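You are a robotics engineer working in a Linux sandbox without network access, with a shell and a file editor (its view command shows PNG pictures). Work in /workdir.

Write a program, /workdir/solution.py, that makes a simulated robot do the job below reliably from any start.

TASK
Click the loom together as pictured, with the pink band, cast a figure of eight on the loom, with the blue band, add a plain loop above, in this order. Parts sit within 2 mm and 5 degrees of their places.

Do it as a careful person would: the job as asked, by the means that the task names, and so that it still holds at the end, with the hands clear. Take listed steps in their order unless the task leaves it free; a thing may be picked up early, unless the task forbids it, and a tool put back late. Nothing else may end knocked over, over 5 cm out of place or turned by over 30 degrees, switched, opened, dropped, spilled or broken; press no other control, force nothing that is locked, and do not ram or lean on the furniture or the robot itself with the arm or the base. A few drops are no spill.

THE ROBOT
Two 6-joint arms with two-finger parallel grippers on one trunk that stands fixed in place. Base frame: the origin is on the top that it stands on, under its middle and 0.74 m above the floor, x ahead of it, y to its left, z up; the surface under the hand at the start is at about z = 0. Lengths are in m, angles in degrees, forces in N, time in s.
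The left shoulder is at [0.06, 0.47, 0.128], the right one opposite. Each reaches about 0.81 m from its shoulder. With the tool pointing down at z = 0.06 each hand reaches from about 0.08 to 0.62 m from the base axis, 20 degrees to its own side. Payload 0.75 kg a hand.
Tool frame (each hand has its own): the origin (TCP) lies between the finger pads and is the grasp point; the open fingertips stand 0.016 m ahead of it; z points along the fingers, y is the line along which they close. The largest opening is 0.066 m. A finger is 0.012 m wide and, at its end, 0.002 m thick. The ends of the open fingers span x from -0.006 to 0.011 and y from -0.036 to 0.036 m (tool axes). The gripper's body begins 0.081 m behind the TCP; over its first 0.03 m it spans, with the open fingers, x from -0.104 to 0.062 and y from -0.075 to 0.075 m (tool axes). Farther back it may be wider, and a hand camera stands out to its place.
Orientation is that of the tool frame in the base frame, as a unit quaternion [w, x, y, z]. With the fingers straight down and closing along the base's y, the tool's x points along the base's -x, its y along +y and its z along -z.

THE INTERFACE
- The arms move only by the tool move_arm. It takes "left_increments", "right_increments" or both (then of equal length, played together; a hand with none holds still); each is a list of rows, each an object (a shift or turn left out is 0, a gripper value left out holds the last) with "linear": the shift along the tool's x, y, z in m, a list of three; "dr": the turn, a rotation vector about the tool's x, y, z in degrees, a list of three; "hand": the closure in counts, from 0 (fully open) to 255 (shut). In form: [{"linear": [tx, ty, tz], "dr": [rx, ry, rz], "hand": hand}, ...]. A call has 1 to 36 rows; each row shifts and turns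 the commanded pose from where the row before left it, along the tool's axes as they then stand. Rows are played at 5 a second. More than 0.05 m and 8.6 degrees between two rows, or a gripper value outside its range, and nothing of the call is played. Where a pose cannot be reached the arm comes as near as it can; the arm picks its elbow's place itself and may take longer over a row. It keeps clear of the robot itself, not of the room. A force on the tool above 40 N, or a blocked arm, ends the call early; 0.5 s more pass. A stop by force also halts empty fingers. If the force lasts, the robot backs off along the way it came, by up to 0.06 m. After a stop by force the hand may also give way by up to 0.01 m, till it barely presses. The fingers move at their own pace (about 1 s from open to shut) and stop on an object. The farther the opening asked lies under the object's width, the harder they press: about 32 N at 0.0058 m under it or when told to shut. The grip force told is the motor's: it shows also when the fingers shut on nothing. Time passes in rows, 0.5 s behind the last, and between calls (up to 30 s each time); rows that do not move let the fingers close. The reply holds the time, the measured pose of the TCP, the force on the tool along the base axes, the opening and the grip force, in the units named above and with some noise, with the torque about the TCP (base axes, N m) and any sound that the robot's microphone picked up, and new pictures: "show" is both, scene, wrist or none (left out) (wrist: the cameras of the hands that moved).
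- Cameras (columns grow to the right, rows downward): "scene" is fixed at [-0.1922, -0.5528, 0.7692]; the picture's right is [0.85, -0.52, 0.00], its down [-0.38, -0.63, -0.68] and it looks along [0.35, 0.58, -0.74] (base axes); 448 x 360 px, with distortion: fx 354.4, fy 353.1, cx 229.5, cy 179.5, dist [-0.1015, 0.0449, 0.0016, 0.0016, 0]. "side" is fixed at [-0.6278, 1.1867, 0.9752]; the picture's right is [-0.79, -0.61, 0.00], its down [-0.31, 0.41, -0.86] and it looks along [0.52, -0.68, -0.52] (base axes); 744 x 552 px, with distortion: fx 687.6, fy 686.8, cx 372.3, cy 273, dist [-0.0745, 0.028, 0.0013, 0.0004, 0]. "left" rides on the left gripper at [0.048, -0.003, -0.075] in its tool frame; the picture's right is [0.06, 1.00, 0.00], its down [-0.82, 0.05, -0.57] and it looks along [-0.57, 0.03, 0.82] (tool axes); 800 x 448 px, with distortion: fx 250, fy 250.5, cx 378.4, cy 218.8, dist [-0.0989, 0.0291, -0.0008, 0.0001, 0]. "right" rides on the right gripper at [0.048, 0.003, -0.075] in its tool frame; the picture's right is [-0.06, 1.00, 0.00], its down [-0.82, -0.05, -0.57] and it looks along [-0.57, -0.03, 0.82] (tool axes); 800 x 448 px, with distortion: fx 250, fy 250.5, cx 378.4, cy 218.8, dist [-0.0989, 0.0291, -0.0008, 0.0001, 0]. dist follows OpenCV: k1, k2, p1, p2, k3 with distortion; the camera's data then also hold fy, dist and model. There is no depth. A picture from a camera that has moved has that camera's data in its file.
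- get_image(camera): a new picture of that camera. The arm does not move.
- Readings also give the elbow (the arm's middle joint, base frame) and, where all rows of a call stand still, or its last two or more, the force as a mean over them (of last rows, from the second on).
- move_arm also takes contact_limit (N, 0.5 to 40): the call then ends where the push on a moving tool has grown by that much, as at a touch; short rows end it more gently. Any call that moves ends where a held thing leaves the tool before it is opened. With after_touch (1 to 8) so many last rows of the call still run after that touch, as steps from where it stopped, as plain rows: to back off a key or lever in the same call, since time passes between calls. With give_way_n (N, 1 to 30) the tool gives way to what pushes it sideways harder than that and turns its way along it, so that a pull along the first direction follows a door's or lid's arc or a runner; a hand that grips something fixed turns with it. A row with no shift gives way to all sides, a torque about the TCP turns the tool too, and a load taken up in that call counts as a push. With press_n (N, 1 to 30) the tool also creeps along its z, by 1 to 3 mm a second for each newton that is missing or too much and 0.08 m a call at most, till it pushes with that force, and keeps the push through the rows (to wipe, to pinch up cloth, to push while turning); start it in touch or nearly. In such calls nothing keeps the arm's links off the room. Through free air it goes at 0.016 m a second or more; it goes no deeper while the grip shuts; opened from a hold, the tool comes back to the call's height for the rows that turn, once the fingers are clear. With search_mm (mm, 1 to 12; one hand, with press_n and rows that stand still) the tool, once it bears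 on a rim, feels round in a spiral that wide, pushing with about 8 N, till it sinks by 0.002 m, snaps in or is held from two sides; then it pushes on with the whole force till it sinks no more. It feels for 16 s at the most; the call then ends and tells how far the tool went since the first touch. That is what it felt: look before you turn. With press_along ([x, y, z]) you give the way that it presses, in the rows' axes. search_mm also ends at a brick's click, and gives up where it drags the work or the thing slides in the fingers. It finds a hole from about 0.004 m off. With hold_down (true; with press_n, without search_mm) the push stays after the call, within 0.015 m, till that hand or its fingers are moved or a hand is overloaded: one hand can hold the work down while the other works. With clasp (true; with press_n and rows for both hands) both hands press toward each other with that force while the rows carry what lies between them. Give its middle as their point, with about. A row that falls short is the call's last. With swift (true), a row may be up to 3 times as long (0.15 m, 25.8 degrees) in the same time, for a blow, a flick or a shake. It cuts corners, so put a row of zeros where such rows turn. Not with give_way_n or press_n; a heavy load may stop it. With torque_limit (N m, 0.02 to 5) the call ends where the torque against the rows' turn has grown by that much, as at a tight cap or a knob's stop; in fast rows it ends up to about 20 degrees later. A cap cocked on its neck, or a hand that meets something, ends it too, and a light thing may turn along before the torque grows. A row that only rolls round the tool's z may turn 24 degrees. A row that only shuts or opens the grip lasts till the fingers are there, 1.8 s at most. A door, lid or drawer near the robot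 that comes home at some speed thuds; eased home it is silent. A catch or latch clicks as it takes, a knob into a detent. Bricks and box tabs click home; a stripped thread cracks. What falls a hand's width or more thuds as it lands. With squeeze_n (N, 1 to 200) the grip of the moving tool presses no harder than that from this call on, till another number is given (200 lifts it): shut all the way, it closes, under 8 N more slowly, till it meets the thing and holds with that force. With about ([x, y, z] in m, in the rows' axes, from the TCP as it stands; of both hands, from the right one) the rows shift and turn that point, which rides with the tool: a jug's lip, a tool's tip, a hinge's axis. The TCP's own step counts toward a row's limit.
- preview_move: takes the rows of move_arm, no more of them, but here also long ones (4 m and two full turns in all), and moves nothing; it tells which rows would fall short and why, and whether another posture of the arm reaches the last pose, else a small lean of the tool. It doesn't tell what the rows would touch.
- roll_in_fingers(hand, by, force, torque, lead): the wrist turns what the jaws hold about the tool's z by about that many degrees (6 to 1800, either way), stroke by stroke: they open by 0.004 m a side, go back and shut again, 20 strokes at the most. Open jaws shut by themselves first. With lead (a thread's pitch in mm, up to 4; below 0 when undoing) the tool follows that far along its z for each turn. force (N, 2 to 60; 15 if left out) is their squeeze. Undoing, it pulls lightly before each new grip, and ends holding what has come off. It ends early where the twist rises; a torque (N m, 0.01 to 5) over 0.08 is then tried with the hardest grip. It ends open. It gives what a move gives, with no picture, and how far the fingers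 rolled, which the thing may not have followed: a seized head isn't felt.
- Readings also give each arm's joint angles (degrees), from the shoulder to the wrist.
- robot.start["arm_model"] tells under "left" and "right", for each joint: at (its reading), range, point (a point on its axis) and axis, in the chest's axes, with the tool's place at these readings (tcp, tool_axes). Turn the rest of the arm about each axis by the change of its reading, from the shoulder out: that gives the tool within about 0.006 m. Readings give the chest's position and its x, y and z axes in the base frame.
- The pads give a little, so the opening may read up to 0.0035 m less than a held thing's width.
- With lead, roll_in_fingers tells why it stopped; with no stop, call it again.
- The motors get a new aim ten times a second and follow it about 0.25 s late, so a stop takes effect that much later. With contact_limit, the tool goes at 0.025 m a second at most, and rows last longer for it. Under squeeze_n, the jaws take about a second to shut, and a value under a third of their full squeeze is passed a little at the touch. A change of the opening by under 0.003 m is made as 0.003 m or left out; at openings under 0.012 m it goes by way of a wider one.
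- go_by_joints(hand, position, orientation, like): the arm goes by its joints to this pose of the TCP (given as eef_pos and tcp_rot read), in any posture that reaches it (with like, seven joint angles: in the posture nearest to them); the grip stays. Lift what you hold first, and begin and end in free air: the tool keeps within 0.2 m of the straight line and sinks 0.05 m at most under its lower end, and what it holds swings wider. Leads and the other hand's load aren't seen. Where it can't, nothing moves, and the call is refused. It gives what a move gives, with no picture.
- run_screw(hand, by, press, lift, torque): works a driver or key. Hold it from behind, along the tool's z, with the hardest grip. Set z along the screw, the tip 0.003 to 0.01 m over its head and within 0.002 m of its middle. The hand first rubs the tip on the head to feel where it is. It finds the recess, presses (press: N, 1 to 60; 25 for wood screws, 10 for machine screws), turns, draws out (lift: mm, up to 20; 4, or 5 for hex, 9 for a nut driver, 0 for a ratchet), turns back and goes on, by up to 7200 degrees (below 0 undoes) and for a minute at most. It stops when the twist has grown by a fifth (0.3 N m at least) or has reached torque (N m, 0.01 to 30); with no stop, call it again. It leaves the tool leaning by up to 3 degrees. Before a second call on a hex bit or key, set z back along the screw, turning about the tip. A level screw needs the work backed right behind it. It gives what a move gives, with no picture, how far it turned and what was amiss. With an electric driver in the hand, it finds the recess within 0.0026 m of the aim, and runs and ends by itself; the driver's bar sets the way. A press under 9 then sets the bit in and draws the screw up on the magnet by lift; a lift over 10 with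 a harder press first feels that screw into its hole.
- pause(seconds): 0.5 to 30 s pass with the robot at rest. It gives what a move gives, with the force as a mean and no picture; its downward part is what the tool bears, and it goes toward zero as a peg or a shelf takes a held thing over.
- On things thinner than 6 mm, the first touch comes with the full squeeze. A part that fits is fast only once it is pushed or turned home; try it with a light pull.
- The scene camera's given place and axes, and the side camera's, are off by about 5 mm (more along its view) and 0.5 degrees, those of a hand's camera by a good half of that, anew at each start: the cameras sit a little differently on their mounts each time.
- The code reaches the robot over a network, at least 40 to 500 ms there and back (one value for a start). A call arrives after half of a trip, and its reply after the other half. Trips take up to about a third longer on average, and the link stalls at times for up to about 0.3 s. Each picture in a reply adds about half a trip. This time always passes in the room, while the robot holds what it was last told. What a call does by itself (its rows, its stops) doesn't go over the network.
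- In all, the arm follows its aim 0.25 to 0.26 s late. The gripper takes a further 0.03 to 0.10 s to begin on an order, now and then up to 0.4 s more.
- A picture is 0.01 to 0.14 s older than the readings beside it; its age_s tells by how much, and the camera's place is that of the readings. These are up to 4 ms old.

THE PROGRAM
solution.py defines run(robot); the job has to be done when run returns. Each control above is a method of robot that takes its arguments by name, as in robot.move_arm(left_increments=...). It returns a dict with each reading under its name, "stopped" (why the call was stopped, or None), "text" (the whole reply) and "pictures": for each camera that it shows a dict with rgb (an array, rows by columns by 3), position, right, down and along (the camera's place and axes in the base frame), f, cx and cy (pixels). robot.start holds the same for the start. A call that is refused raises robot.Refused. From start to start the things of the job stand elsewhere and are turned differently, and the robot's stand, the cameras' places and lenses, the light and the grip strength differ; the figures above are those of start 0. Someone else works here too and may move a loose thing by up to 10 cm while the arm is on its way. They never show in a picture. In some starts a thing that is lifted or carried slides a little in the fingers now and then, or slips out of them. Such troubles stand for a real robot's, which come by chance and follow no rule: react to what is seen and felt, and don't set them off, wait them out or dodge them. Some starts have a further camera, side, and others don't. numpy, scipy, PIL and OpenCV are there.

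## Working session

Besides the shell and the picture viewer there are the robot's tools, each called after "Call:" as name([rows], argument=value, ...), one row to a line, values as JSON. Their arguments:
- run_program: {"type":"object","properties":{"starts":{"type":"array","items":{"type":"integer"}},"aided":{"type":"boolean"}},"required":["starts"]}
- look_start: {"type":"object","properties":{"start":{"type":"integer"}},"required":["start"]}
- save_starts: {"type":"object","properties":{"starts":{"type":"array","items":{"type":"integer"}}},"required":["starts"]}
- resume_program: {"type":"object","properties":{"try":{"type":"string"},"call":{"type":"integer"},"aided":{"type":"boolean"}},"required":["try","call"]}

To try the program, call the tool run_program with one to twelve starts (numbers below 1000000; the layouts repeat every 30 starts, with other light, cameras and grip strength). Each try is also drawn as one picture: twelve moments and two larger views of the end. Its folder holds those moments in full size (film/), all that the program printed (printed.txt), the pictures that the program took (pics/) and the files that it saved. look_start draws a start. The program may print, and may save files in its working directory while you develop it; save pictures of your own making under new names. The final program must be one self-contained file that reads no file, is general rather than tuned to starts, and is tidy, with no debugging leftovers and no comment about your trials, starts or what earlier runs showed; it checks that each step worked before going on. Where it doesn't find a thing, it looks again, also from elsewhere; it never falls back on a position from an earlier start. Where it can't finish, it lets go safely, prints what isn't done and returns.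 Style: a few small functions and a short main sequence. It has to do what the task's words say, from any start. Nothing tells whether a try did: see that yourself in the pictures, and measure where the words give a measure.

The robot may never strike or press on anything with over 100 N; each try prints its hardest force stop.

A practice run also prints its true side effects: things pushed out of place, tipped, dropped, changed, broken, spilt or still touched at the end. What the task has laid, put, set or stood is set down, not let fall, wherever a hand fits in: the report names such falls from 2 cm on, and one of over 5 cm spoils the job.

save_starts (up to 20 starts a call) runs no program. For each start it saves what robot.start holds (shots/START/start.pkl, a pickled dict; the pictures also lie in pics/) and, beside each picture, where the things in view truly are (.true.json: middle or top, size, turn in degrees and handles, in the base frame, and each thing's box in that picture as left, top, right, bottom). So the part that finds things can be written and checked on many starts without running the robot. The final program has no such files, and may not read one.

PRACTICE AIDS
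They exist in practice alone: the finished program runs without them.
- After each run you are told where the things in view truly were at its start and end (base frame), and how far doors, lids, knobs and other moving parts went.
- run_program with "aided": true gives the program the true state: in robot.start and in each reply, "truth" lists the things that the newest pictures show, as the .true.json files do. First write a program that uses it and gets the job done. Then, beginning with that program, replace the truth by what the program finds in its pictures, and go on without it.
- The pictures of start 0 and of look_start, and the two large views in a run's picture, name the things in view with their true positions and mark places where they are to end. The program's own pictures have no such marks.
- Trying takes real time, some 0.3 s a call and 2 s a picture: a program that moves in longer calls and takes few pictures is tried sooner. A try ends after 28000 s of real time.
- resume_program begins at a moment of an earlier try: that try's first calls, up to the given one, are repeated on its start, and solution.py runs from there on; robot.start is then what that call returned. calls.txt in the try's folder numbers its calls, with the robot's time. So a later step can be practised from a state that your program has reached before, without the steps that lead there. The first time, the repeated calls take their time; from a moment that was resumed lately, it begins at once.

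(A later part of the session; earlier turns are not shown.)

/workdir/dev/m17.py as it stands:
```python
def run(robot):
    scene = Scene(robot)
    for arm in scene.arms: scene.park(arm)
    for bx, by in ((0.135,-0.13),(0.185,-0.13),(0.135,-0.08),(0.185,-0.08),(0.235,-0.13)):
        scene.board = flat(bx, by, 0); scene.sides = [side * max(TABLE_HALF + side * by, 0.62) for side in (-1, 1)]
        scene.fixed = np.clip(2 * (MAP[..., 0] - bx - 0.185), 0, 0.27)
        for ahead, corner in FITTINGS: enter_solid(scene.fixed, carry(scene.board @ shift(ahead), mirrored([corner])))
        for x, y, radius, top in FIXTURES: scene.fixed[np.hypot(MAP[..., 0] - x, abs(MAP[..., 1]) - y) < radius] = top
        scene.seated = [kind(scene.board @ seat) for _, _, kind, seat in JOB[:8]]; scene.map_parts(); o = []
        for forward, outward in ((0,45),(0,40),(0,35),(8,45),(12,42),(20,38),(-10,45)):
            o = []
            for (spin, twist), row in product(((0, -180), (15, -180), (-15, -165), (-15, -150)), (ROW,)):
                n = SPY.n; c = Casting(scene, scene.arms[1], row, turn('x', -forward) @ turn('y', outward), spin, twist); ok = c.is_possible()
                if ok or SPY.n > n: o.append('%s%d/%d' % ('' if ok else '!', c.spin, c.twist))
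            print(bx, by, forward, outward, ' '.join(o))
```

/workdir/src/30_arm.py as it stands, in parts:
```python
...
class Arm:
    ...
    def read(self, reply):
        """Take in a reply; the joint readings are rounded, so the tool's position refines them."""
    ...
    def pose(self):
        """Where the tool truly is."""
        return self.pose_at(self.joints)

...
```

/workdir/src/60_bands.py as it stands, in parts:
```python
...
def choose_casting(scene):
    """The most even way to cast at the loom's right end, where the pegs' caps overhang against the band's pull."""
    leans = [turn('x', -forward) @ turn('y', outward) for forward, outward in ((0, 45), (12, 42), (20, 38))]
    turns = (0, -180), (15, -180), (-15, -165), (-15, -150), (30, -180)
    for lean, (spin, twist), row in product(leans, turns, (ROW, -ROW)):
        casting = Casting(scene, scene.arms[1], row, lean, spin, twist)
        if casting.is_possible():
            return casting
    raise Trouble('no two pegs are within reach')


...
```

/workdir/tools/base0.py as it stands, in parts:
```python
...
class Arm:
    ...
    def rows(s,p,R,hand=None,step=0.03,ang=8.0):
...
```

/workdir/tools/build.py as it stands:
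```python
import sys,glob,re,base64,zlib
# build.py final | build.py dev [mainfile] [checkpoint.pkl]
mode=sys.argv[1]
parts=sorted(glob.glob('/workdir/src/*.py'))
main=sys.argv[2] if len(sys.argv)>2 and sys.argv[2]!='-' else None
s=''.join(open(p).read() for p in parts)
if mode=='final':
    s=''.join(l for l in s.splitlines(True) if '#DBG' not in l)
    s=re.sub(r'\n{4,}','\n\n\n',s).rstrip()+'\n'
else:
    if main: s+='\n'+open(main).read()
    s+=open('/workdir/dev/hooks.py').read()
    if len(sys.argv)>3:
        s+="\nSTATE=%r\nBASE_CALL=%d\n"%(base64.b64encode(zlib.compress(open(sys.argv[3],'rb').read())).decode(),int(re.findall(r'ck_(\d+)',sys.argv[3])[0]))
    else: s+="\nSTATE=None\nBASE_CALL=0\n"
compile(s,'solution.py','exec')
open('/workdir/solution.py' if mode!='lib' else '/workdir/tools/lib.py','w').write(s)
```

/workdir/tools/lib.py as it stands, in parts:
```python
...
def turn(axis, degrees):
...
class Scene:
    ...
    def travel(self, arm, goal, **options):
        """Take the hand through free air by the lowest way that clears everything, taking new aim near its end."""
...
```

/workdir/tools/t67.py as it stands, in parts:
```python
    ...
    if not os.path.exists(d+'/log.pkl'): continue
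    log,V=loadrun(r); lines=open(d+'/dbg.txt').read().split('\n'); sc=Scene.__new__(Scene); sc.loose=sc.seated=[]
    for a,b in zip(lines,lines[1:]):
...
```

Call:
run_program(starts=[0])

```text
start 0: the program ran to its end; ended at 16 s after 69 calls; force stops 0; side effects: none; picture: runs/044_start0/film.png
truly, at the start (base frame, m): cross piece middle [0.259, -0.112, 0.005], turned -147.0 degrees; cross piece middle [0.063, -0.325, 0.005], turned 63.0 degrees; cross piece middle [0.353, -0.039, 0.005], turned -43.0 degrees; cross piece middle [0.254, -0.192, 0.005], turned 102.0 degrees; peg bar middle [0.09, 0.2, 0.004], turned 172.0 degrees; peg bar middle [0.325, 0.124, 0.004], turned -117.0 degrees; peg bar middle [0.196, 0.273, 0.004], turned -77.0 degrees; peg bar middle [0.254, 0.211, 0.004], turned 84.0 degrees; loom board middle [0.185, -0.03, 0.009], turned -90.0 degrees; cast-on chart middle [0.449, -0.25, 0.089], turned -90.0 degrees; leaflet middle [0.505, 0.191, 0.133], turned -93.0 degrees
truly, at the end (base frame, m): cross piece middle [0.259, -0.112, 0.005], turned -147.0 degrees; cross piece middle [0.063, -0.325, 0.005], turned 63.0 degrees; cross piece middle [0.353, -0.039, 0.005], turned -43.0 degrees; cross piece middle [0.254, -0.192, 0.005], turned 102.0 degrees; peg bar middle [0.09, 0.2, 0.004], turned 172.0 degrees; peg bar middle [0.325, 0.124, 0.004], turned -117.0 degrees; peg bar middle [0.196, 0.273, 0.004], turned -77.0 degrees; peg bar middle [0.254, 0.211, 0.004], turned 84.0 degrees; loom board middle [0.185, -0.03, 0.009], turned -90.0 degrees; cast-on chart middle [0.449, -0.25, 0.089], turned -90.0 degrees; notebook middle [0.485, -0.59, 0.007], turned -82.0 degrees; leaflet middle [0.505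, 0.191, 0.133], turned -93.0 degrees
0.135 -0.13 0 45 
0.135 -0.13 0 40 
0.135 -0.13 0 35 
0.135 -0.13 8 45 !15/-180
0.135 -0.13 12 42 !15/-180 !-15/-150
0.135 -0.13 20 38 
0.135 -0.13 -10 45 
0.185 -0.13 0 45 !0/-180 !15/-180 !-15/-165 !-15/-150
0.185 -0.13 0 40 !15/-180 !-15/-150
0.185 -0.13 0 35 
0.185 -0.13 8 45 !0/-180 !15/-180 !-15/-165 !-15/-150
0.185 -0.13 12 42 !15/-180 !-15/-150
0.185 -0.13 20 38 15/-180 -15/-150
0.185 -0.13 -10 45 !0/-180 !15/-180 !-15/-165 !-15/-150
0.135 -0.08 0 45 15/-180 -15/-150
0.135 -0.08 0 40 
0.135 -0.08 0 35 
0.135 -0.08 8 45 15/-180 -15/-150
0.135 -0.08 12 42 15/-180 -15/-150
0.135 -0.08 20 38 
0.135 -0.08 -10 45 
0.185 -0.08 0 45 0/-180 15/-180 -15/-165 -15/-150
0.185 -0.08 0 40 15/-180 -15/-150
0.185 -0.08 0 35 
0.185 -0.08 8 45 15/-180 -15/-150
0.185 -0.08 12 42 15/-180 -15/-150
0.185 -0.08 20 38 
0.185 -0.08 -10 45 0/-180 15/-180 -15/-165 -15/-150
0.235 -0.13 0 45 0/-180 15/-180 -15/-165 -15/-150
0.235 -0.13 0 40 0/-180 15/-180 -15/-165 -15/-150
0.235 -0.13 0 35 15/-180 -15/-150
0.235 -0.13 8 45 0/-180 15/-180 -15/-165 -15/-150
0.235 -0.13 12 42 15/-180 -15/-150
0.235 -0.13 20 38 15/-180 -15/-150
0.235 -0.13 -10 45 0/-180 15/-180 -15/-165 !-15/-150
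cpu 2 calls 69 t 11
```

```bash
cd /workdir; sed -i "s/((0.135,-0.13),(0.185,-0.13),(0.135,-0.08),(0.185,-0.08),(0.235,-0.13))/((0.185,-0.13),)/; s/((0,45),(0,40),(0,35),(8,45),(12,42),(20,38),(-10,45))/product((15,20,25,30),(40,45,50))/; s/turn('x', -forward)/turn('z', forward)/; s/((0, -180), (15, -180), (-15, -165), (-15, -150))/((0, -180), (15, -180), (-15, -180), (-15, -165), (-15, -150))/" dev/m17.py; python tools/build.py dev dev/m17.py
```

```text
(no output)
```

Call:
run_program(starts=[0])

```text
start 0: the program ran to its end; ended at 16 s after 63 calls; force stops 0; side effects: none; picture: runs/045_start0/film.png
truly, at the start (base frame, m): cross piece middle [0.259, -0.112, 0.005], turned -147.0 degrees; cross piece middle [0.063, -0.325, 0.005], turned 63.0 degrees; cross piece middle [0.353, -0.039, 0.005], turned -43.0 degrees; cross piece middle [0.254, -0.192, 0.005], turned 102.0 degrees; peg bar middle [0.09, 0.2, 0.004], turned 172.0 degrees; peg bar middle [0.325, 0.124, 0.004], turned -117.0 degrees; peg bar middle [0.196, 0.273, 0.004], turned -77.0 degrees; peg bar middle [0.254, 0.211, 0.004], turned 84.0 degrees; loom board middle [0.185, -0.03, 0.009], turned -90.0 degrees; cast-on chart middle [0.449, -0.25, 0.089], turned -90.0 degrees; leaflet middle [0.505, 0.191, 0.133], turned -93.0 degrees
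truly, at the end (base frame, m): cross piece middle [0.259, -0.112, 0.005], turned -147.0 degrees; cross piece middle [0.063, -0.325, 0.005], turned 63.0 degrees; cross piece middle [0.353, -0.039, 0.005], turned -43.0 degrees; cross piece middle [0.254, -0.192, 0.005], turned 102.0 degrees; peg bar middle [0.09, 0.2, 0.004], turned 172.0 degrees; peg bar middle [0.325, 0.124, 0.004], turned -117.0 degrees; peg bar middle [0.196, 0.273, 0.004], turned -77.0 degrees; peg bar middle [0.254, 0.211, 0.004], turned 84.0 degrees; loom board middle [0.185, -0.03, 0.009], turned -90.0 degrees; cast-on chart middle [0.449, -0.25, 0.089], turned -90.0 degrees; notebook middle [0.485, -0.59, 0.007], turned -82.0 degrees; leaflet middle [0.505, 0.191, 0.133], turned -93.0 degrees
0.185 -0.13 15 40 0/-180 !15/-180 -15/-165 !-15/-150
0.185 -0.13 15 45 !0/-180 !15/-180 !-15/-180 !-15/-165 !-15/-150
0.185 -0.13 15 50 !0/-180 !15/-180 !-15/-180 !-15/-165 !-15/-150
0.185 -0.13 20 40 0/-180 15/-180 -15/-165 -15/-150
0.185 -0.13 20 45 !0/-180 !15/-180 -15/-180 !-15/-165 !-15/-150
0.185 -0.13 20 50 !0/-180 !15/-180 !-15/-180 !-15/-165 !-15/-150
0.185 -0.13 25 40 0/-180 15/-180 -15/-165 -15/-150
0.185 -0.13 25 45 0/-180 15/-180 -15/-180 -15/-165 -15/-150
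0.185 -0.13 25 50 !0/-180 !15/-180 -15/-180 !-15/-165 !-15/-150
0.185 -0.13 30 40 0/-180 15/-180 -15/-180 -15/-165 -15/-150
0.185 -0.13 30 45 0/-180 15/-180 -15/-180 -15/-165 -15/-150
0.185 -0.13 30 50 0/-180 15/-180 -15/-180 -15/-165 -15/-150
cpu 1 calls 63 t 11
```

```bash
cd /workdir; python - <<'E'
p='src/60_bands.py'; s=open(p).read()
s=s.replace("leans = [turn('x', -forward) @ turn('y', outward) for forward, outward in ((0, 45), (12, 42), (20, 38))]","leans = [turn('z', heading) @ turn('y', slant) for heading, slant in ((0, 45), (15, 43), (25, 42))]")
open(p,'w').write(s)
E
cat > tools/sum.py <<'E'
"""sum.py batch: short summary of each run"""
import sys,glob,os,re
for d in sorted(glob.glob('/workdir/runs/%s_*'%sys.argv[1]),key=lambda d:int(d.split('start')[1])):
    P=open(d+'/printed.txt').read().strip().split('\n') if os.path.exists(d+'/printed.txt') else []
    D=open(d+'/dbg.txt').read() if os.path.exists(d+'/dbg.txt') else ''
    print('==',os.path.basename(d),'moves',len(re.findall(r'^(?:peg bar|cross piece) \d',D,re.M)),'seated',D.count('seated True'),'lands',D.count('landed'),'across',D.count(' across'),'search',D.count(' search'),'hooks',D.count('band -2 9'),P[-1] if P else '')
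    for l in P[:-1][-9:]: print('    ',re.sub(r'; the commanded pose.*','',l)[:170])
E
python tools/build.py dev -
```

```text
(no output)
```

Call:
run_program(starts=[0,3,5,6,8,9,11,13,17,21], aided=true)

```text
start 0: the program ran to its end; ended at 1213 s after 1001 calls; force stops 0; side effects: none; picture: runs/046_start0/film.png
truly, at the start (base frame, m): cross piece middle [0.259, -0.112, 0.005], turned -147.0 degrees; cross piece middle [0.063, -0.325, 0.005], turned 63.0 degrees; cross piece middle [0.353, -0.039, 0.005], turned -43.0 degrees; cross piece middle [0.254, -0.192, 0.005], turned 102.0 degrees; peg bar middle [0.09, 0.2, 0.004], turned 172.0 degrees; peg bar middle [0.325, 0.124, 0.004], turned -117.0 degrees; peg bar middle [0.196, 0.273, 0.004], turned -77.0 degrees; peg bar middle [0.254, 0.211, 0.004], turned 84.0 degrees; loom board middle [0.185, -0.03, 0.009], turned -90.0 degrees; cast-on chart middle [0.449, -0.25, 0.089], turned -90.0 degrees; leaflet middle [0.505, 0.191, 0.133], turned -93.0 degrees
truly, at the end (base frame, m): cross piece middle [0.185, 0.06, 0.019], turned -89.0 degrees; cross piece middle [0.185, -0.12, 0.019], turned 91.0 degrees; cross piece middle [0.185, -0.06, 0.019], turned -90.0 degrees; cross piece middle [0.185, 0.0, 0.019], turned 90.0 degrees; peg bar middle [0.202, 0.03, 0.026], turned -90.0 degrees; peg bar middle [0.168, -0.09, 0.026], turned -90.0 degrees; peg bar middle [0.202, -0.09, 0.026], turned -90.0 degrees; peg bar middle [0.168, 0.03, 0.026], turned -90.0 degrees; pink band middle [0.202, -0.131, 0.024]; loom board middle [0.185, -0.03, 0.009], turned -90.0 degrees; blue band middle [0.203, -0.129, 0.036]; cast-on chart middle [0.449, -0.25, 0.089], turned -90.0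 degrees; notebook middle [0.485, -0.59, 0.007], turned -82.0 degrees; leaflet middle [0.505, 0.191, 0.133], turned -93.0 degrees
Stopped, as the blue band does not lie as it should. Not done: the blue loop.
cpu 62 calls 1001 t 1212

start 3: the program ran to its end; ended at 1385 s after 815 calls; force stops 0; side effects: none; picture: runs/046_start3/film.png
truly, at the start (base frame, m): cross piece middle [0.365, -0.222, 0.005], turned -135.0 degrees; cross piece middle [0.441, -0.213, 0.005], turned -27.0 degrees; cross piece middle [0.063, -0.197, 0.005], turned -14.0 degrees; cross piece middle [0.403, -0.315, 0.005], turned 155.0 degrees; peg bar middle [0.353, 0.03, 0.004], turned 128.0 degrees; peg bar middle [0.17, 0.121, 0.004], turned -58.0 degrees; peg bar middle [0.35, 0.182, 0.004], turned 92.0 degrees; peg bar middle [0.124, -0.074, 0.004], turned 177.0 degrees; loom board middle [0.285, -0.13, 0.009], turned -90.0 degrees; cast-on chart middle [0.549, -0.35, 0.089], turned -90.0 degrees; leaflet middle [0.61, 0.037, 0.133], turned -89.0 degrees
truly, at the end (base frame, m): cross piece middle [0.285, -0.1, 0.019], turned -90.0 degrees; cross piece middle [0.285, -0.22, 0.019], turned -90.0 degrees; cross piece middle [0.285, -0.04, 0.019], turned -90.0 degrees; cross piece middle [0.285, -0.16, 0.019], turned 90.0 degrees; peg bar middle [0.268, -0.07, 0.026], turned -90.0 degrees; peg bar middle [0.302, -0.19, 0.026], turned -90.0 degrees; peg bar middle [0.268, -0.19, 0.026], turned -90.0 degrees; peg bar middle [0.302, -0.07, 0.026], turned -90.0 degrees; pink band middle [0.302, -0.231, 0.026]; loom board middle [0.285, -0.13, 0.009], turned -90.0 degrees; blue band middle [0.395, -0.156, 0.015]; cast-on chart middle [0.549, -0.35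, 0.089], turned -90.0 degrees
TROUBLE 639 the left arm was stopped (stopped in row 6 (left hand): the held thing left the tool; the commanded pose is now the measured one) w=0.0010
Stopped, as the pink band does not lie as it should. Not done: the pink figure of eight, the blue loop.
cpu 70 calls 815 t 1385

start 5: the program ran to its end; ended at 1032 s after 823 calls; force stops 0; side effects: none; picture: runs/046_start5/film.png
truly, at the start (base frame, m): cross piece middle [0.336, -0.202, 0.005], turned -152.0 degrees; cross piece middle [0.384, -0.126, 0.005], turned 164.0 degrees; cross piece middle [0.388, 0.143, 0.005], turned -76.0 degrees; cross piece middle [0.431, -0.176, 0.005], turned -40.0 degrees; peg bar middle [0.087, 0.13, 0.004], turned -131.0 degrees; peg bar middle [0.232, 0.246, 0.004], turned 150.0 degrees; peg bar middle [0.256, 0.353, 0.004], turned 11.0 degrees; peg bar middle [0.386, 0.21, 0.004], turned -13.0 degrees; loom board middle [0.285, 0.02, 0.009], turned -90.0 degrees; cast-on chart middle [0.549, -0.2, 0.089], turned -90.0 degrees; leaflet middle [0.598, 0.263, 0.133], turned -93.0 degrees
truly, at the end (base frame, m): cross piece middle [0.285, 0.05, 0.019], turned -90.0 degrees; cross piece middle [0.285, -0.01, 0.019], turned 90.0 degrees; cross piece middle [0.285, 0.11, 0.019], turned -90.0 degrees; cross piece middle [0.285, -0.07, 0.019], turned -90.0 degrees; peg bar middle [0.268, -0.04, 0.026], turned -90.0 degrees; peg bar middle [0.302, 0.08, 0.026], turned -90.0 degrees; peg bar middle [0.268, 0.08, 0.026], turned -90.0 degrees; peg bar middle [0.302, -0.04, 0.026], turned -90.0 degrees; pink band middle [0.302, -0.081, 0.029]; loom board middle [0.285, 0.02, 0.009], turned -90.0 degrees; notebook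 middle [0.585, -0.54, 0.007], turned -82.0 degrees; leaflet middle [0.598, 0.263, 0.133], turned -93.0 degrees; cast-on chart middle [0.549, -0.2, 0.089], turned -90.0 degrees
Stopped, as the pink band does not lie as it should. Not done: the pink figure of eight, the blue loop.
cpu 63 calls 823 t 1032

start 6: the program ran to its end; ended at 1211 s after 1046 calls; force stops 0; side effects: none; picture: runs/046_start6/film.png
truly, at the start (base frame, m): cross piece middle [0.041, -0.154, 0.005], turned 99.0 degrees; cross piece middle [0.138, -0.232, 0.005], turned 178.0 degrees; cross piece middle [0.391, 0.083, 0.005], turned 86.0 degrees; cross piece middle [0.068, -0.335, 0.005], turned -116.0 degrees; peg bar middle [0.319, 0.151, 0.004], turned -34.0 degrees; peg bar middle [0.087, 0.129, 0.004], turned -27.0 degrees; peg bar middle [0.254, 0.329, 0.004], turned -46.0 degrees; peg bar middle [0.408, 0.165, 0.004], turned 91.0 degrees; loom board middle [0.235, 0.02, 0.009], turned -90.0 degrees; blue band middle [0.345, -0.006, 0.015]; leaflet middle [0.532, 0.219, 0.133], turned -88.0 degrees; cast-on chart middle [0.499, -0.2, 0.089], turned -90.0 degrees
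truly, at the end (base frame, m): cross piece middle [0.235, 0.05, 0.019], turned 90.0 degrees; cross piece middle [0.235, -0.01, 0.019], turned 90.0 degrees; cross piece middle [0.235, 0.11, 0.019], turned -90.0 degrees; cross piece middle [0.235, -0.07, 0.019], turned -91.0 degrees; peg bar middle [0.252, -0.04, 0.026], turned -90.0 degrees; peg bar middle [0.218, 0.08, 0.026], turned -90.0 degrees; peg bar middle [0.252, 0.08, 0.026], turned -90.0 degrees; peg bar middle [0.408, 0.165, 0.004], turned 91.0 degrees; loom board middle [0.235, 0.02, 0.009], turned -90.0 degrees; notebook middle [0.535, -0.54, 0.007], turned -82.0 degrees; leaflet middle [0.532, 0.219, 0.133], turned -88.0 degrees; cast-on chart middle [0.499, -0.2, 0.089], turned -90.0 degrees
TROUBLE 207 a cross piece was not where it had been w=0.0660
TROUBLE 414 the right arm was stopped (stopped in row 1 (right hand): the held thing left the tool; the commanded pose is now the measured one) w=0.0222
TROUBLE 579 the left arm was stopped (stopped in row 7 (left hand): the held thing left the tool; the commanded pose is now the measured one) w=0.0000
Stopped, as no peg bar is within reach. Not done: peg bar 4, the pink figure of eight, the blue loop.
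cpu 84 calls 1046 t 1211

start 8: the program ran to its end; ended at 1757 s after 1056 calls; force stops 0; side effects: none; picture: runs/046_start8/film.png
truly, at the start (base frame, m): cross piece middle [0.295, -0.263, 0.005], turned 96.0 degrees; cross piece middle [0.096, -0.175, 0.005], turned -55.0 degrees; cross piece middle [0.301, -0.432, 0.005], turned -24.0 degrees; cross piece middle [0.358, -0.135, 0.005], turned 123.0 degrees; peg bar middle [0.104, 0.066, 0.004], turned -8.0 degrees; peg bar middle [0.218, 0.181, 0.004], turned 32.0 degrees; peg bar middle [0.075, 0.219, 0.004], turned 1.0 degrees; peg bar middle [0.243, 0.077, 0.004], turned -179.0 degrees; pink band middle [0.295, -0.104, 0.015]; loom board middle [0.185, -0.13, 0.009], turned -90.0 degrees; blue band middle [0.295, -0.156, 0.015]; cast-on chart middle [0.449, -0.35, 0.089], turned -90.0 degrees; notebook middle [0.485, -0.69, 0.007], turned -82.0 degrees
truly, at the end (base frame, m): cross piece middle [0.185, -0.16, 0.019], turned 90.0 degrees; cross piece middle [0.185, -0.04, 0.019], turned -90.0 degrees; cross piece middle [0.185, -0.22, 0.019], turned -90.0 degrees; cross piece middle [0.185, -0.1, 0.019], turned -90.0 degrees; peg bar middle [0.168, -0.19, 0.026], turned -90.0 degrees; peg bar middle [0.168, -0.07, 0.026], turned -90.0 degrees; peg bar middle [0.202, -0.19, 0.026], turned -90.0 degrees; peg bar middle [0.202, -0.07, 0.026], turned -90.0 degrees; pink band middle [0.201, -0.231, 0.027]; loom board middle [0.185, -0.13, 0.009], turned -90.0 degrees; cast-on chart middle [0.449, -0.35, 0.089], turned -90.0 degrees; notebook middle [0.485, -0.69, 0.007], turned -82.0 degrees
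TROUBLE 196 a cross piece was not where it had been w=0.0660
TROUBLE 854 a peg bar was missed w=0.0219
Stopped, as the pink band does not lie as it should. Not done: the pink figure of eight, the blue loop.
cpu 76 calls 1056 t 1757

start 9: the program ran to its end; ended at 1932 s after 1310 calls; force stops 0; side effects: none; picture: runs/046_start9/film.png
truly, at the start (base frame, m): cross piece middle [0.13, -0.055, 0.005], turned 71.0 degrees; cross piece middle [0.272, -0.155, 0.005], turned -75.0 degrees; cross piece middle [0.214, -0.207, 0.005], turned -4.0 degrees; cross piece middle [0.182, -0.333, 0.005], turned 38.0 degrees; peg bar middle [0.146, 0.069, 0.004], turned -86.0 degrees; peg bar middle [0.361, 0.374, 0.004], turned -80.0 degrees; peg bar middle [0.362, 0.087, 0.004], turned 87.0 degrees; peg bar middle [0.155, 0.278, 0.004], turned -1.0 degrees; loom board middle [0.285, 0.07, 0.009], turned -90.0 degrees; cast-on chart middle [0.549, -0.15, 0.089], turned -90.0 degrees; leaflet middle [0.566, 0.294, 0.133], turned -85.0 degrees
truly, at the end (base frame, m): cross piece middle [0.285, 0.16, 0.019], turned 90.0 degrees; cross piece middle [0.285, -0.02, 0.019], turned -90.0 degrees; cross piece middle [0.285, 0.04, 0.019], turned -90.0 degrees; cross piece middle [0.285, 0.1, 0.019], turned 90.0 degrees; peg bar middle [0.268, 0.13, 0.026], turned -90.0 degrees; peg bar middle [0.302, 0.01, 0.026], turned -90.0 degrees; peg bar middle [0.268, 0.01, 0.026], turned -90.0 degrees; peg bar middle [0.302, 0.13, 0.026], turned -90.0 degrees; pink band middle [0.302, -0.031, 0.025]; loom board middle [0.285, 0.07, 0.009], turned -90.0 degrees; blue band middle [0.301, -0.03, 0.03]; leaflet middle [0.566, 0.294, 0.133], turned -85.0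 degrees; notebook middle [0.585, -0.49, 0.007], turned -82.0 degrees
TROUBLE 230 a cross piece was missed w=0.0260
TROUBLE 936 a peg bar was missed w=0.0341
TROUBLE 1049 the left arm was stopped (stopped in row 10 (left hand): the held thing left the tool; the commanded pose is now the measured one) w=0.0047
Stopped, as the blue band does not lie as it should. Not done: the blue loop.
cpu 92 calls 1310 t 1932

start 11: the program ran to its end; ended at 1684 s after 1020 calls; force stops 0; side effects: none; picture: runs/046_start11/film.png
truly, at the start (base frame, m): cross piece middle [-0.006, -0.332, 0.005], turned -10.0 degrees; cross piece middle [0.227, -0.297, 0.005], turned -65.0 degrees; cross piece middle [0.278, -0.406, 0.005], turned 163.0 degrees; cross piece middle [0.264, -0.111, 0.005], turned -173.0 degrees; peg bar middle [0.288, 0.113, 0.004], turned 154.0 degrees; peg bar middle [0.04, 0.122, 0.004], turned 10.0 degrees; peg bar middle [0.146, 0.218, 0.004], turned 180.0 degrees; peg bar middle [0.221, 0.324, 0.004], turned -3.0 degrees; loom board middle [0.185, -0.03, 0.009], turned -90.0 degrees; leaflet middle [0.503, 0.145, 0.133], turned -90.0 degrees; cast-on chart middle [0.449, -0.25, 0.089], turned -90.0 degrees; notebook middle [0.485, -0.59, 0.007], turned -82.0 degrees
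truly, at the end (base frame, m): cross piece middle [0.185, -0.12, 0.019], turned -90.0 degrees; cross piece middle [0.185, 0.0, 0.019], turned -90.0 degrees; cross piece middle [0.185, 0.06, 0.019], turned 90.0 degrees; cross piece middle [0.185, -0.06, 0.019], turned -90.0 degrees; peg bar middle [0.202, -0.09, 0.026], turned -90.0 degrees; peg bar middle [0.168, -0.09, 0.026], turned -90.0 degrees; peg bar middle [0.168, 0.03, 0.026], turned -90.0 degrees; peg bar middle [0.202, 0.03, 0.026], turned -90.0 degrees; pink band middle [0.202, -0.131, 0.025]; loom board middle [0.185, -0.03, 0.009], turned -90.0 degrees; blue band middle [0.202, -0.13, 0.031]; cast-on chart middle [0.449, -0.25, 0.089], turned -90.0 degrees; notebook middle [0.485, -0.59, 0.007], turned -82.0 degrees; leaflet middle [0.503, 0.145, 0.133], turned -90.0 degrees
TROUBLE 377 a peg bar was not where it had been w=0.0659
Stopped, as the blue band does not lie as it should. Not done: the blue loop.
cpu 73 calls 1020 t 1684

start 13: the program ran to its end; ended at 958 s after 787 calls; force stops 0; side effects: none; picture: runs/046_start13/film.png
truly, at the start (base frame, m): cross piece middle [0.098, -0.197, 0.005], turned -50.0 degrees; cross piece middle [0.19, 0.066, 0.005], turned 174.0 degrees; cross piece middle [0.373, -0.351, 0.005], turned -33.0 degrees; cross piece middle [0.341, -0.185, 0.005], turned -127.0 degrees; peg bar middle [0.179, 0.199, 0.004], turned -136.0 degrees; peg bar middle [0.23, 0.351, 0.004], turned -117.0 degrees; peg bar middle [0.367, 0.341, 0.004], turned 164.0 degrees; peg bar middle [0.442, 0.188, 0.004], turned 51.0 degrees; loom board middle [0.285, 0.02, 0.009], turned -90.0 degrees; cast-on chart middle [0.549, -0.2, 0.089], turned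 -90.0 degrees; leaflet middle [0.616, 0.239, 0.133], turned -92.0 degrees
truly, at the end (base frame, m): cross piece middle [0.285, 0.05, 0.019], turned -90.0 degrees; cross piece middle [0.285, 0.11, 0.019], turned 90.0 degrees; cross piece middle [0.285, -0.07, 0.019], turned -89.0 degrees; cross piece middle [0.285, -0.01, 0.019], turned -90.0 degrees; peg bar middle [0.302, 0.08, 0.026], turned -90.0 degrees; peg bar middle [0.189, 0.08, 0.004], turned -85.0 degrees; peg bar middle [0.404, 0.404, 0.004], turned 162.0 degrees; peg bar middle [0.442, 0.188, 0.004], turned 51.0 degrees; loom board middle [0.285, 0.02, 0.009], turned -90.0 degrees; notebook middle [0.585, -0.54, 0.007], turned -82.0 degrees; cast-on chart middle [0.549, -0.2, 0.089], turned -90.0 degrees; leaflet middle [0.616, 0.239, 0.133], turned -92.0 degrees
TROUBLE 286 the left arm was stopped (stopped in row 3 (left hand): the held thing left the tool; the commanded pose is now the measured one) w=0.0000
TROUBLE 777 the left arm was stopped (stopped in row 10 (left hand): the held thing left the tool; the commanded pose is now the measured one) w=0.0050
Stopped, as the left arm was stopped (stopped in row 4 (left hand): the held thing left the tool; the commanded pose is now the measured one). Not done: peg bar 2, peg bar 3, peg bar 4, the pink figure of eight, the blue loop.
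cpu 86 calls 787 t 958

start 17: the program ran to its end; ended at 1767 s after 1277 calls; force stops 0; side effects: none; picture: runs/046_start17/film.png
truly, at the start (base frame, m): cross piece middle [0.071, 0.085, 0.005], turned 94.0 degrees; cross piece middle [0.219, -0.256, 0.005], turned -50.0 degrees; cross piece middle [0.031, -0.282, 0.005], turned -73.0 degrees; cross piece middle [0.196, -0.378, 0.005], turned -141.0 degrees; peg bar middle [0.132, 0.283, 0.004], turned 33.0 degrees; peg bar middle [-0.116, 0.087, 0.004], turned 135.0 degrees; peg bar middle [0.302, 0.151, 0.004], turned 79.0 degrees; peg bar middle [0.274, 0.042, 0.004], turned 169.0 degrees; pink band middle [0.245, -0.054, 0.015]; loom board middle [0.135, -0.08, 0.009], turned -90.0 degrees; blue band middle [0.245, -0.106, 0.015]; leaflet middle [0.453, 0.086, 0.133], turned -92.0 degrees; cast-on chart middle [0.399, -0.3, 0.089], turned -90.0 degrees
truly, at the end (base frame, m): cross piece middle [0.135, -0.17, 0.019], turned 90.0 degrees; cross piece middle [0.135, 0.01, 0.019], turned -90.0 degrees; cross piece middle [0.135, -0.11, 0.019], turned -90.0 degrees; cross piece middle [0.135, -0.05, 0.019], turned -90.0 degrees; peg bar middle [0.152, -0.14, 0.026], turned -90.0 degrees; peg bar middle [0.152, -0.02, 0.026], turned -90.0 degrees; peg bar middle [0.118, -0.14, 0.026], turned -90.0 degrees; peg bar middle [0.118, -0.02, 0.026], turned -90.0 degrees; pink band middle [0.152, -0.181, 0.026]; loom board middle [0.135, -0.08, 0.009], turned -90.0 degrees; blue band middle [0.152, -0.18, 0.03]; cast-on chart middle [0.399, -0.3, 0.089], turned -90.0 degrees; notebook middle [0.435, -0.64, 0.007], turned -82.0 degrees
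TROUBLE 316 a cross piece was missed w=0.0260
TROUBLE 432 the left arm was stopped (stopped in row 4 (left hand): the held thing left the tool; the commanded pose is now the measured one) w=0.0000
TROUBLE 709 the left arm was stopped (stopped in row 7 (left hand): the held thing left the tool; the commanded pose is now the measured one) w=0.0079
Stopped, as the blue band does not lie as it should. Not done: the blue loop.
cpu 88 calls 1277 t 1767

start 21: the program ran to its end; ended at 2243 s after 1432 calls; force stops 0; side effects: none; picture: runs/046_start21/film.png
truly, at the start (base frame, m): cross piece middle [0.276, -0.155, 0.005], turned 154.0 degrees; cross piece middle [0.337, -0.155, 0.005], turned -150.0 degrees; cross piece middle [0.411, -0.266, 0.005], turned 61.0 degrees; cross piece middle [0.165, -0.117, 0.005], turned -140.0 degrees; peg bar middle [0.107, 0.163, 0.004], turned -101.0 degrees; peg bar middle [0.316, 0.347, 0.004], turned -82.0 degrees; peg bar middle [0.386, 0.251, 0.004], turned 115.0 degrees; peg bar middle [0.193, 0.063, 0.004], turned -58.0 degrees; loom board middle [0.285, 0.07, 0.009], turned -90.0 degrees; leaflet middle [0.61, 0.274, 0.133], turned -87.0 degrees; cast-on chart middle [0.549, -0.15, 0.089], turned -90.0 degrees
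truly, at the end (base frame, m): cross piece middle [0.285, 0.04, 0.019], turned 90.0 degrees; cross piece middle [0.285, 0.1, 0.019], turned -90.0 degrees; cross piece middle [0.285, -0.02, 0.019], turned 90.0 degrees; cross piece middle [0.285, 0.16, 0.019], turned 90.0 degrees; peg bar middle [0.302, 0.01, 0.026], turned -90.0 degrees; peg bar middle [0.302, 0.13, 0.026], turned -90.0 degrees; peg bar middle [0.268, 0.13, 0.026], turned -90.0 degrees; peg bar middle [0.268, 0.01, 0.026], turned -90.0 degrees; pink band middle [0.301, -0.031, 0.029]; loom board middle [0.285, 0.07, 0.009], turned -90.0 degrees; blue band middle [0.302, -0.031, 0.03]; notebook middle [0.585, -0.49, 0.007], turned -82.0 degrees; leaflet middle [0.61, 0.274, 0.133], turned -87.0 degrees
TROUBLE 947 the left arm was stopped (stopped in row 10 (left hand): the held thing left the tool; the commanded pose is now the measured one) w=0.0050
Stopped, as the blue band does not lie as it should. Not done: the blue loop.
cpu 87 calls 1432 t 2243
```

```bash
cd /workdir; python tools/sum.py 046 | grep "=="; cat tools/band.py | head -30; for s in 0 3 5 8 9 11 17 21; do echo "-- $s"; grep "    on \|^pink\|^blue" runs/046_start$s/dbg.txt | cut -c1-150; done
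```

```text
== 046_start0 moves 14 seated 8 lands 9 across 2 search 2 hooks 2 cpu 62 calls 1001 t 1212
== 046_start3 moves 13 seated 8 lands 9 across 1 search 3 hooks 2 cpu 70 calls 815 t 1385
== 046_start5 moves 12 seated 7 lands 9 across 1 search 2 hooks 1 cpu 63 calls 823 t 1032
== 046_start6 moves 16 seated 6 lands 7 across 3 search 6 hooks 0 cpu 84 calls 1046 t 1211
== 046_start8 moves 16 seated 8 lands 11 across 4 search 4 hooks 1 cpu 76 calls 1056 t 1757
== 046_start9 moves 18 seated 7 lands 10 across 5 search 5 hooks 2 cpu 92 calls 1310 t 1932
== 046_start11 moves 14 seated 8 lands 9 across 4 search 3 hooks 3 cpu 73 calls 1020 t 1684
== 046_start13 moves 9 seated 3 lands 6 across 0 search 7 hooks 0 cpu 86 calls 787 t 958
== 046_start17 moves 17 seated 8 lands 9 across 5 search 5 hooks 3 cpu 88 calls 1277 t 1767
== 046_start21 moves 17 seated 8 lands 8 across 3 search 3 hooks 8 cpu 87 calls 1432 t 2243
"""band.py run names [scale] [ncol] [half]: crops round the two pegs"""
from common import *
log,V=loadrun(sys.argv[1]); sc=loadck('026_start0',478)
names=list(V) if sys.argv[2]=='all' else sys.argv[2].split(',')
scale=float(sys.argv[3]) if len(sys.argv)>3 else 4; n=int(sys.argv[4]) if len(sys.argv)>4 else 3
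half=eval(sys.argv[5]) if len(sys.argv)>5 else (65,40)
A = log['extra'].get('A', sc.board @ flat(0.0167, -0.09, -90, 0.0373))
pts=carry(A,np.concatenate([circle(x,3.3,0) for x in (0,20)]))
ims=[crop(V[k],carry(A,[0.010,0,-0.003]),half,scale,pts) for k in names]
save('a',tile(ims,n,names))
-- 0
pink band right 15 -180 [ 16.7 -90. ]
    on l44 pink band [ 2.  -0.2 -1.1 -1.3 -1.5 -1.7 -2.1 -2.2 -2.3] [2.  5.2 4.6 3.  2.2 2.6 3.4 4.  5.4]
    on l47 pink band [ 0.  -0.2 -0.2 -0.1 -0.1  0.  -0.1  0.3  0.5] [5.6 4.4 2.8 2.2 3.8 5.6 7.4 8.2 9.4]
    on l48 pink band [ 0.   0.  -0.2 -0.2 -0.2 -0.1 -0.2  0.   0.2] [5.2 4.  2.4 2.4 4.  5.8 7.2 7.6 7.6]
blue band right 15 -180 [ 16.7 -90. ]
    on l54 blue band [-1.9  1.2  1.1  1.   1.   0.9  0.9  0.8  0.7] [ 1.   8.   8.6  9.2  9.6 10.2 10.6 11.2 11.8]
    on l55 blue band [-0.3  1.8  1.4  1.1  0.9  0.9  0.7  0.5  0.4] [0.6 6.  6.  6.2 6.2 6.2 7.  7.8 8. ]
    on l55 pink band [0.3 1.5 0.9 0.6 1.  1.4 0.  0.  0. ] [5.4 1.4 1.  0.8 1.2 1.2 0.  0.  0. ]
-- 3
pink band right 0 -180 [ 16.7 -90. ]
    on l34 pink band [2.3 0.1 0.2 0.3 0.3 0.3 0.1 0.2 0.2] [1.  5.  3.2 1.8 3.4 5.  7.  8.  9.2]
    on l35 pink band [ 2.5  0.3  0.1  0.1  0.  -0.2 -0.2 -0.2 -0.2] [1.  4.6 2.6 2.2 3.6 5.2 7.2 7.6 7.6]
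-- 5
pink band right 15 -180 [ 16.7 -90. ]
    on l46 pink band [-0.5 -0.4  0.   0.1  0.2  0.4  1.   1.1  1.4] [5.8 5.2 4.4 3.  2.4 3.6 4.8 6.2 7.6]
    on l47 pink band [-1.6  0.2  0.8  1.2  1.1  0.8  1.1  0.9  0.7] [1.6 3.6 2.4 2.8 3.8 4.4 5.  5.8 6.2]
-- 8
pink band right 0 -180 [ 16.7 -90. ]
    on l31 pink band [ 0.1  1.5 -1.3 -1.6 -1.9 -2.  -2.4 -2.5 -2.5] [5.4 1.8 5.4 4.  3.  2.4 2.4 3.  3.8]
    on l33 pink band [ 2.7  1.5 -0.9 -1.2 -1.3 -1.4 -1.8 -1.8 -1.8] [1.  2.2 5.  3.6 2.6 2.4 3.2 4.  4.8]
    on l36 pink band [-2.3 -0.3 -0.8 -1.  -1.  -1.1 -1.3 -1.3 -1.3] [1.8 5.  4.  2.4 2.  3.4 4.6 5.4 6.6]
    on l37 pink band [ 0.   0.2 -0.8 -1.1 -1.2 -1.4 -1.8 -1.8 -1.5] [0.  4.4 4.4 3.  2.4 2.8 3.2 3.6 3.8]
-- 9
pink band right 30 -180 [ 16.7 -90. ]
    on l79 pink band [ 0.2 -0.5 -0.7 -0.8 -0.9 -0.8 -0.8 -0.7 -0.8] [5.2 5.4 3.  2.  3.4 5.2 6.8 7.8 8.8]
    on l80 pink band [ 2.1  0.  -0.3 -0.4 -0.5 -0.4 -0.4 -0.2 -0.1] [1.8 5.6 3.4 2.  3.  4.8 6.8 7.6 7.8]
blue band right 30 -180 [ 16.7 -90. ]
    on l83 blue band [-4.8 -0.4 -0.5 -0.5 -0.5 -0.5 -0.5 -0.6 -0.5] [ 0.   9.6  9.8 10.2 10.6 11.  11.4 11.6 11.8]
    on l84 blue band [ 0.  -0.3 -0.2 -0.2 -0.2 -0.1  0.1  0.   0. ] [0.  9.  8.8 8.8 8.8 9.  8.6 8.4 8. ]
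    on l84 pink band [ 2.5 -0.1 -0.4 -0.4 -0.3 -0.2  1.7  1.9  0. ] [0.6 4.2 2.8 2.  3.4 4.4 1.4 1.  0. ]
-- 11
pink band right 15 -180 [ 16.7 -90. ]
    on l53 pink band [ 0.1 -0.1  0.5  0.4  0.3  0.2  0.   0.2  0.2] [6.2 4.2 2.2 3.2 4.2 6.  7.2 8.4 9.6]
    on l54 pink band [ 0.   0.   0.1  0.  -0.1 -0.1 -0.1 -0.1  0. ] [5.6 4.4 2.2 2.8 4.2 5.8 7.4 7.8 7.6]
blue band right 15 -180 [ 16.7 -90. ]
    on l57 blue band [4.4 0.2 0.3 0.4 0.5 0.6 0.7 0.9 0.9] [ 0.8  9.6  9.8 10.4 10.6 10.8 11.  11.4 11.8]
    on l58 pink band [-2.1  0.3  0.2  0.3  0.2  0.3  0.3  2.4  2.2] [0.2 3.4 2.4 2.6 4.  4.6 5.  0.8 0.4]
-- 17
pink band right 15 -180 [ 16.7 -90. ]
    on l54 pink band [ 2.1  0.   0.   0.  -0.1 -0.1 -0.1  0.1  0.3] [1.4 4.4 2.4 2.4 3.8 5.8 7.4 8.6 9.8]
    on l62 pink band [-2.3 -0.1  1.   1.1  1.1  1.2  1.5  1.7  1.8] [2.2 4.6 4.4 3.4 2.2 2.8 3.8 4.6 5.6]
    on l64 pink band [2.2 0.1 0.4 0.4 0.3 0.2 0.2 0.4 0.6] [0.8 5.4 2.8 2.4 3.8 5.2 7.2 8.  9.2]
    on l65 pink band [0.  0.5 0.4 0.4 0.3 0.2 0.1 0.1 0.2] [0.  5.  2.8 2.4 3.8 5.2 7.  7.8 8. ]
blue band right 15 -180 [ 16.7 -90. ]
    on l68 blue band [0.  0.5 0.5 0.6 0.7 0.8 0.8 0.8 0.9] [ 0.   9.8 10.2 10.8 11.  11.6 12.  12.4 13. ]
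    on l69 pink band [0.  0.5 0.5 0.6 0.4 0.4 0.7 0.  0. ] [0.  4.2 2.6 2.4 3.6 4.4 4.6 0.  0. ]
-- 21
pink band right 15 -180 [ 16.7 -90. ]
    on l69 pink band [-0.3  0.1  0.8  1.2  1.2  1.4  1.9  1.9  1.9] [5.8 5.4 4.8 4.  2.8 2.4 3.  3.4 4.2]
    on l71 pink band [4.2 0.4 0.4 0.6 0.9 1.2 1.5 1.6 1.5] [1.2 7.6 6.8 5.2 3.8 2.8 3.  4.  5. ]
    on l74 pink band [0.  0.6 1.1 1.4 1.8 2.  2.5 2.8 3.1] [0.  6.8 6.2 5.2 4.4 3.6 2.6 2.  2.6]
    on l79 pink band [ 4.1 -0.1  0.   0.1  0.2  0.1  0.2  0.4  0.4] [ 1.   9.8 10.   9.8 10.  10.2 10.4 10.4 10.8]
    on l81 pink band [-1.3  0.8  0.7  0.8  0.6  0.5  0.3  0.2  0. ] [ 1.4  6.8  7.8  8.   8.4  9.   9.4 10.  10.4]
    on l83 pink band [-1.3  0.9  0.8  0.8  0.7  0.6  0.4  0.4  0.2] [ 1.4  7.   8.   8.   8.6  9.2  9.6 10.  10.4]
    on l85 pink band [-1.4  1.   0.8  0.8  0.7  0.6  0.4  0.4  0.2] [ 1.2  7.2  8.   8.   8.6  9.2  9.6 10.  10.4]
    on l87 pink band [-1.3  1.1  0.9  0.9  0.8  0.7  0.5  0.4  0.3] [ 1.8  7.   7.8  7.8  8.4  9.   9.4 10.  10.2]
    on l96 pink band [ 0.  -0.2  0.2  0.1  0.  -0.2 -0.3 -0.2 -0.2] [0.  5.2 3.6 2.2 3.2 5.2 7.  8.  8.4]
    on l97 pink band [ 0.  -0.1 -0.1 -0.1  0.  -0.1  0.   0.1 -0.1] [0.  5.8 5.4 3.4 2.4 3.8 5.6 6.6 7.4]
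blue band right 15 -180 [ 16.7 -90. ]
    on l102 blue band [-0.2 -0.1  0.1  0.3  0.4  0.4  0.6  0.7  0.9] [ 9.6 10.2 10.6 11.4 11.6 12.4 12.8 13.4 13.8]
    on l103 pink band [ 0.   0.  -0.3 -0.2 -0.3 -0.4 -0.3 -0.6 -3.1] [0.  4.8 4.2 2.8 2.6 4.  4.6 5.2 1.4]
    on l103 blue band [ 0.  -0.4 -0.3 -0.2 -0.2 -0.2  3.6  3.6  3.5] [0.  9.2 9.  8.8 8.8 8.8 1.2 1.2 1. ]
```

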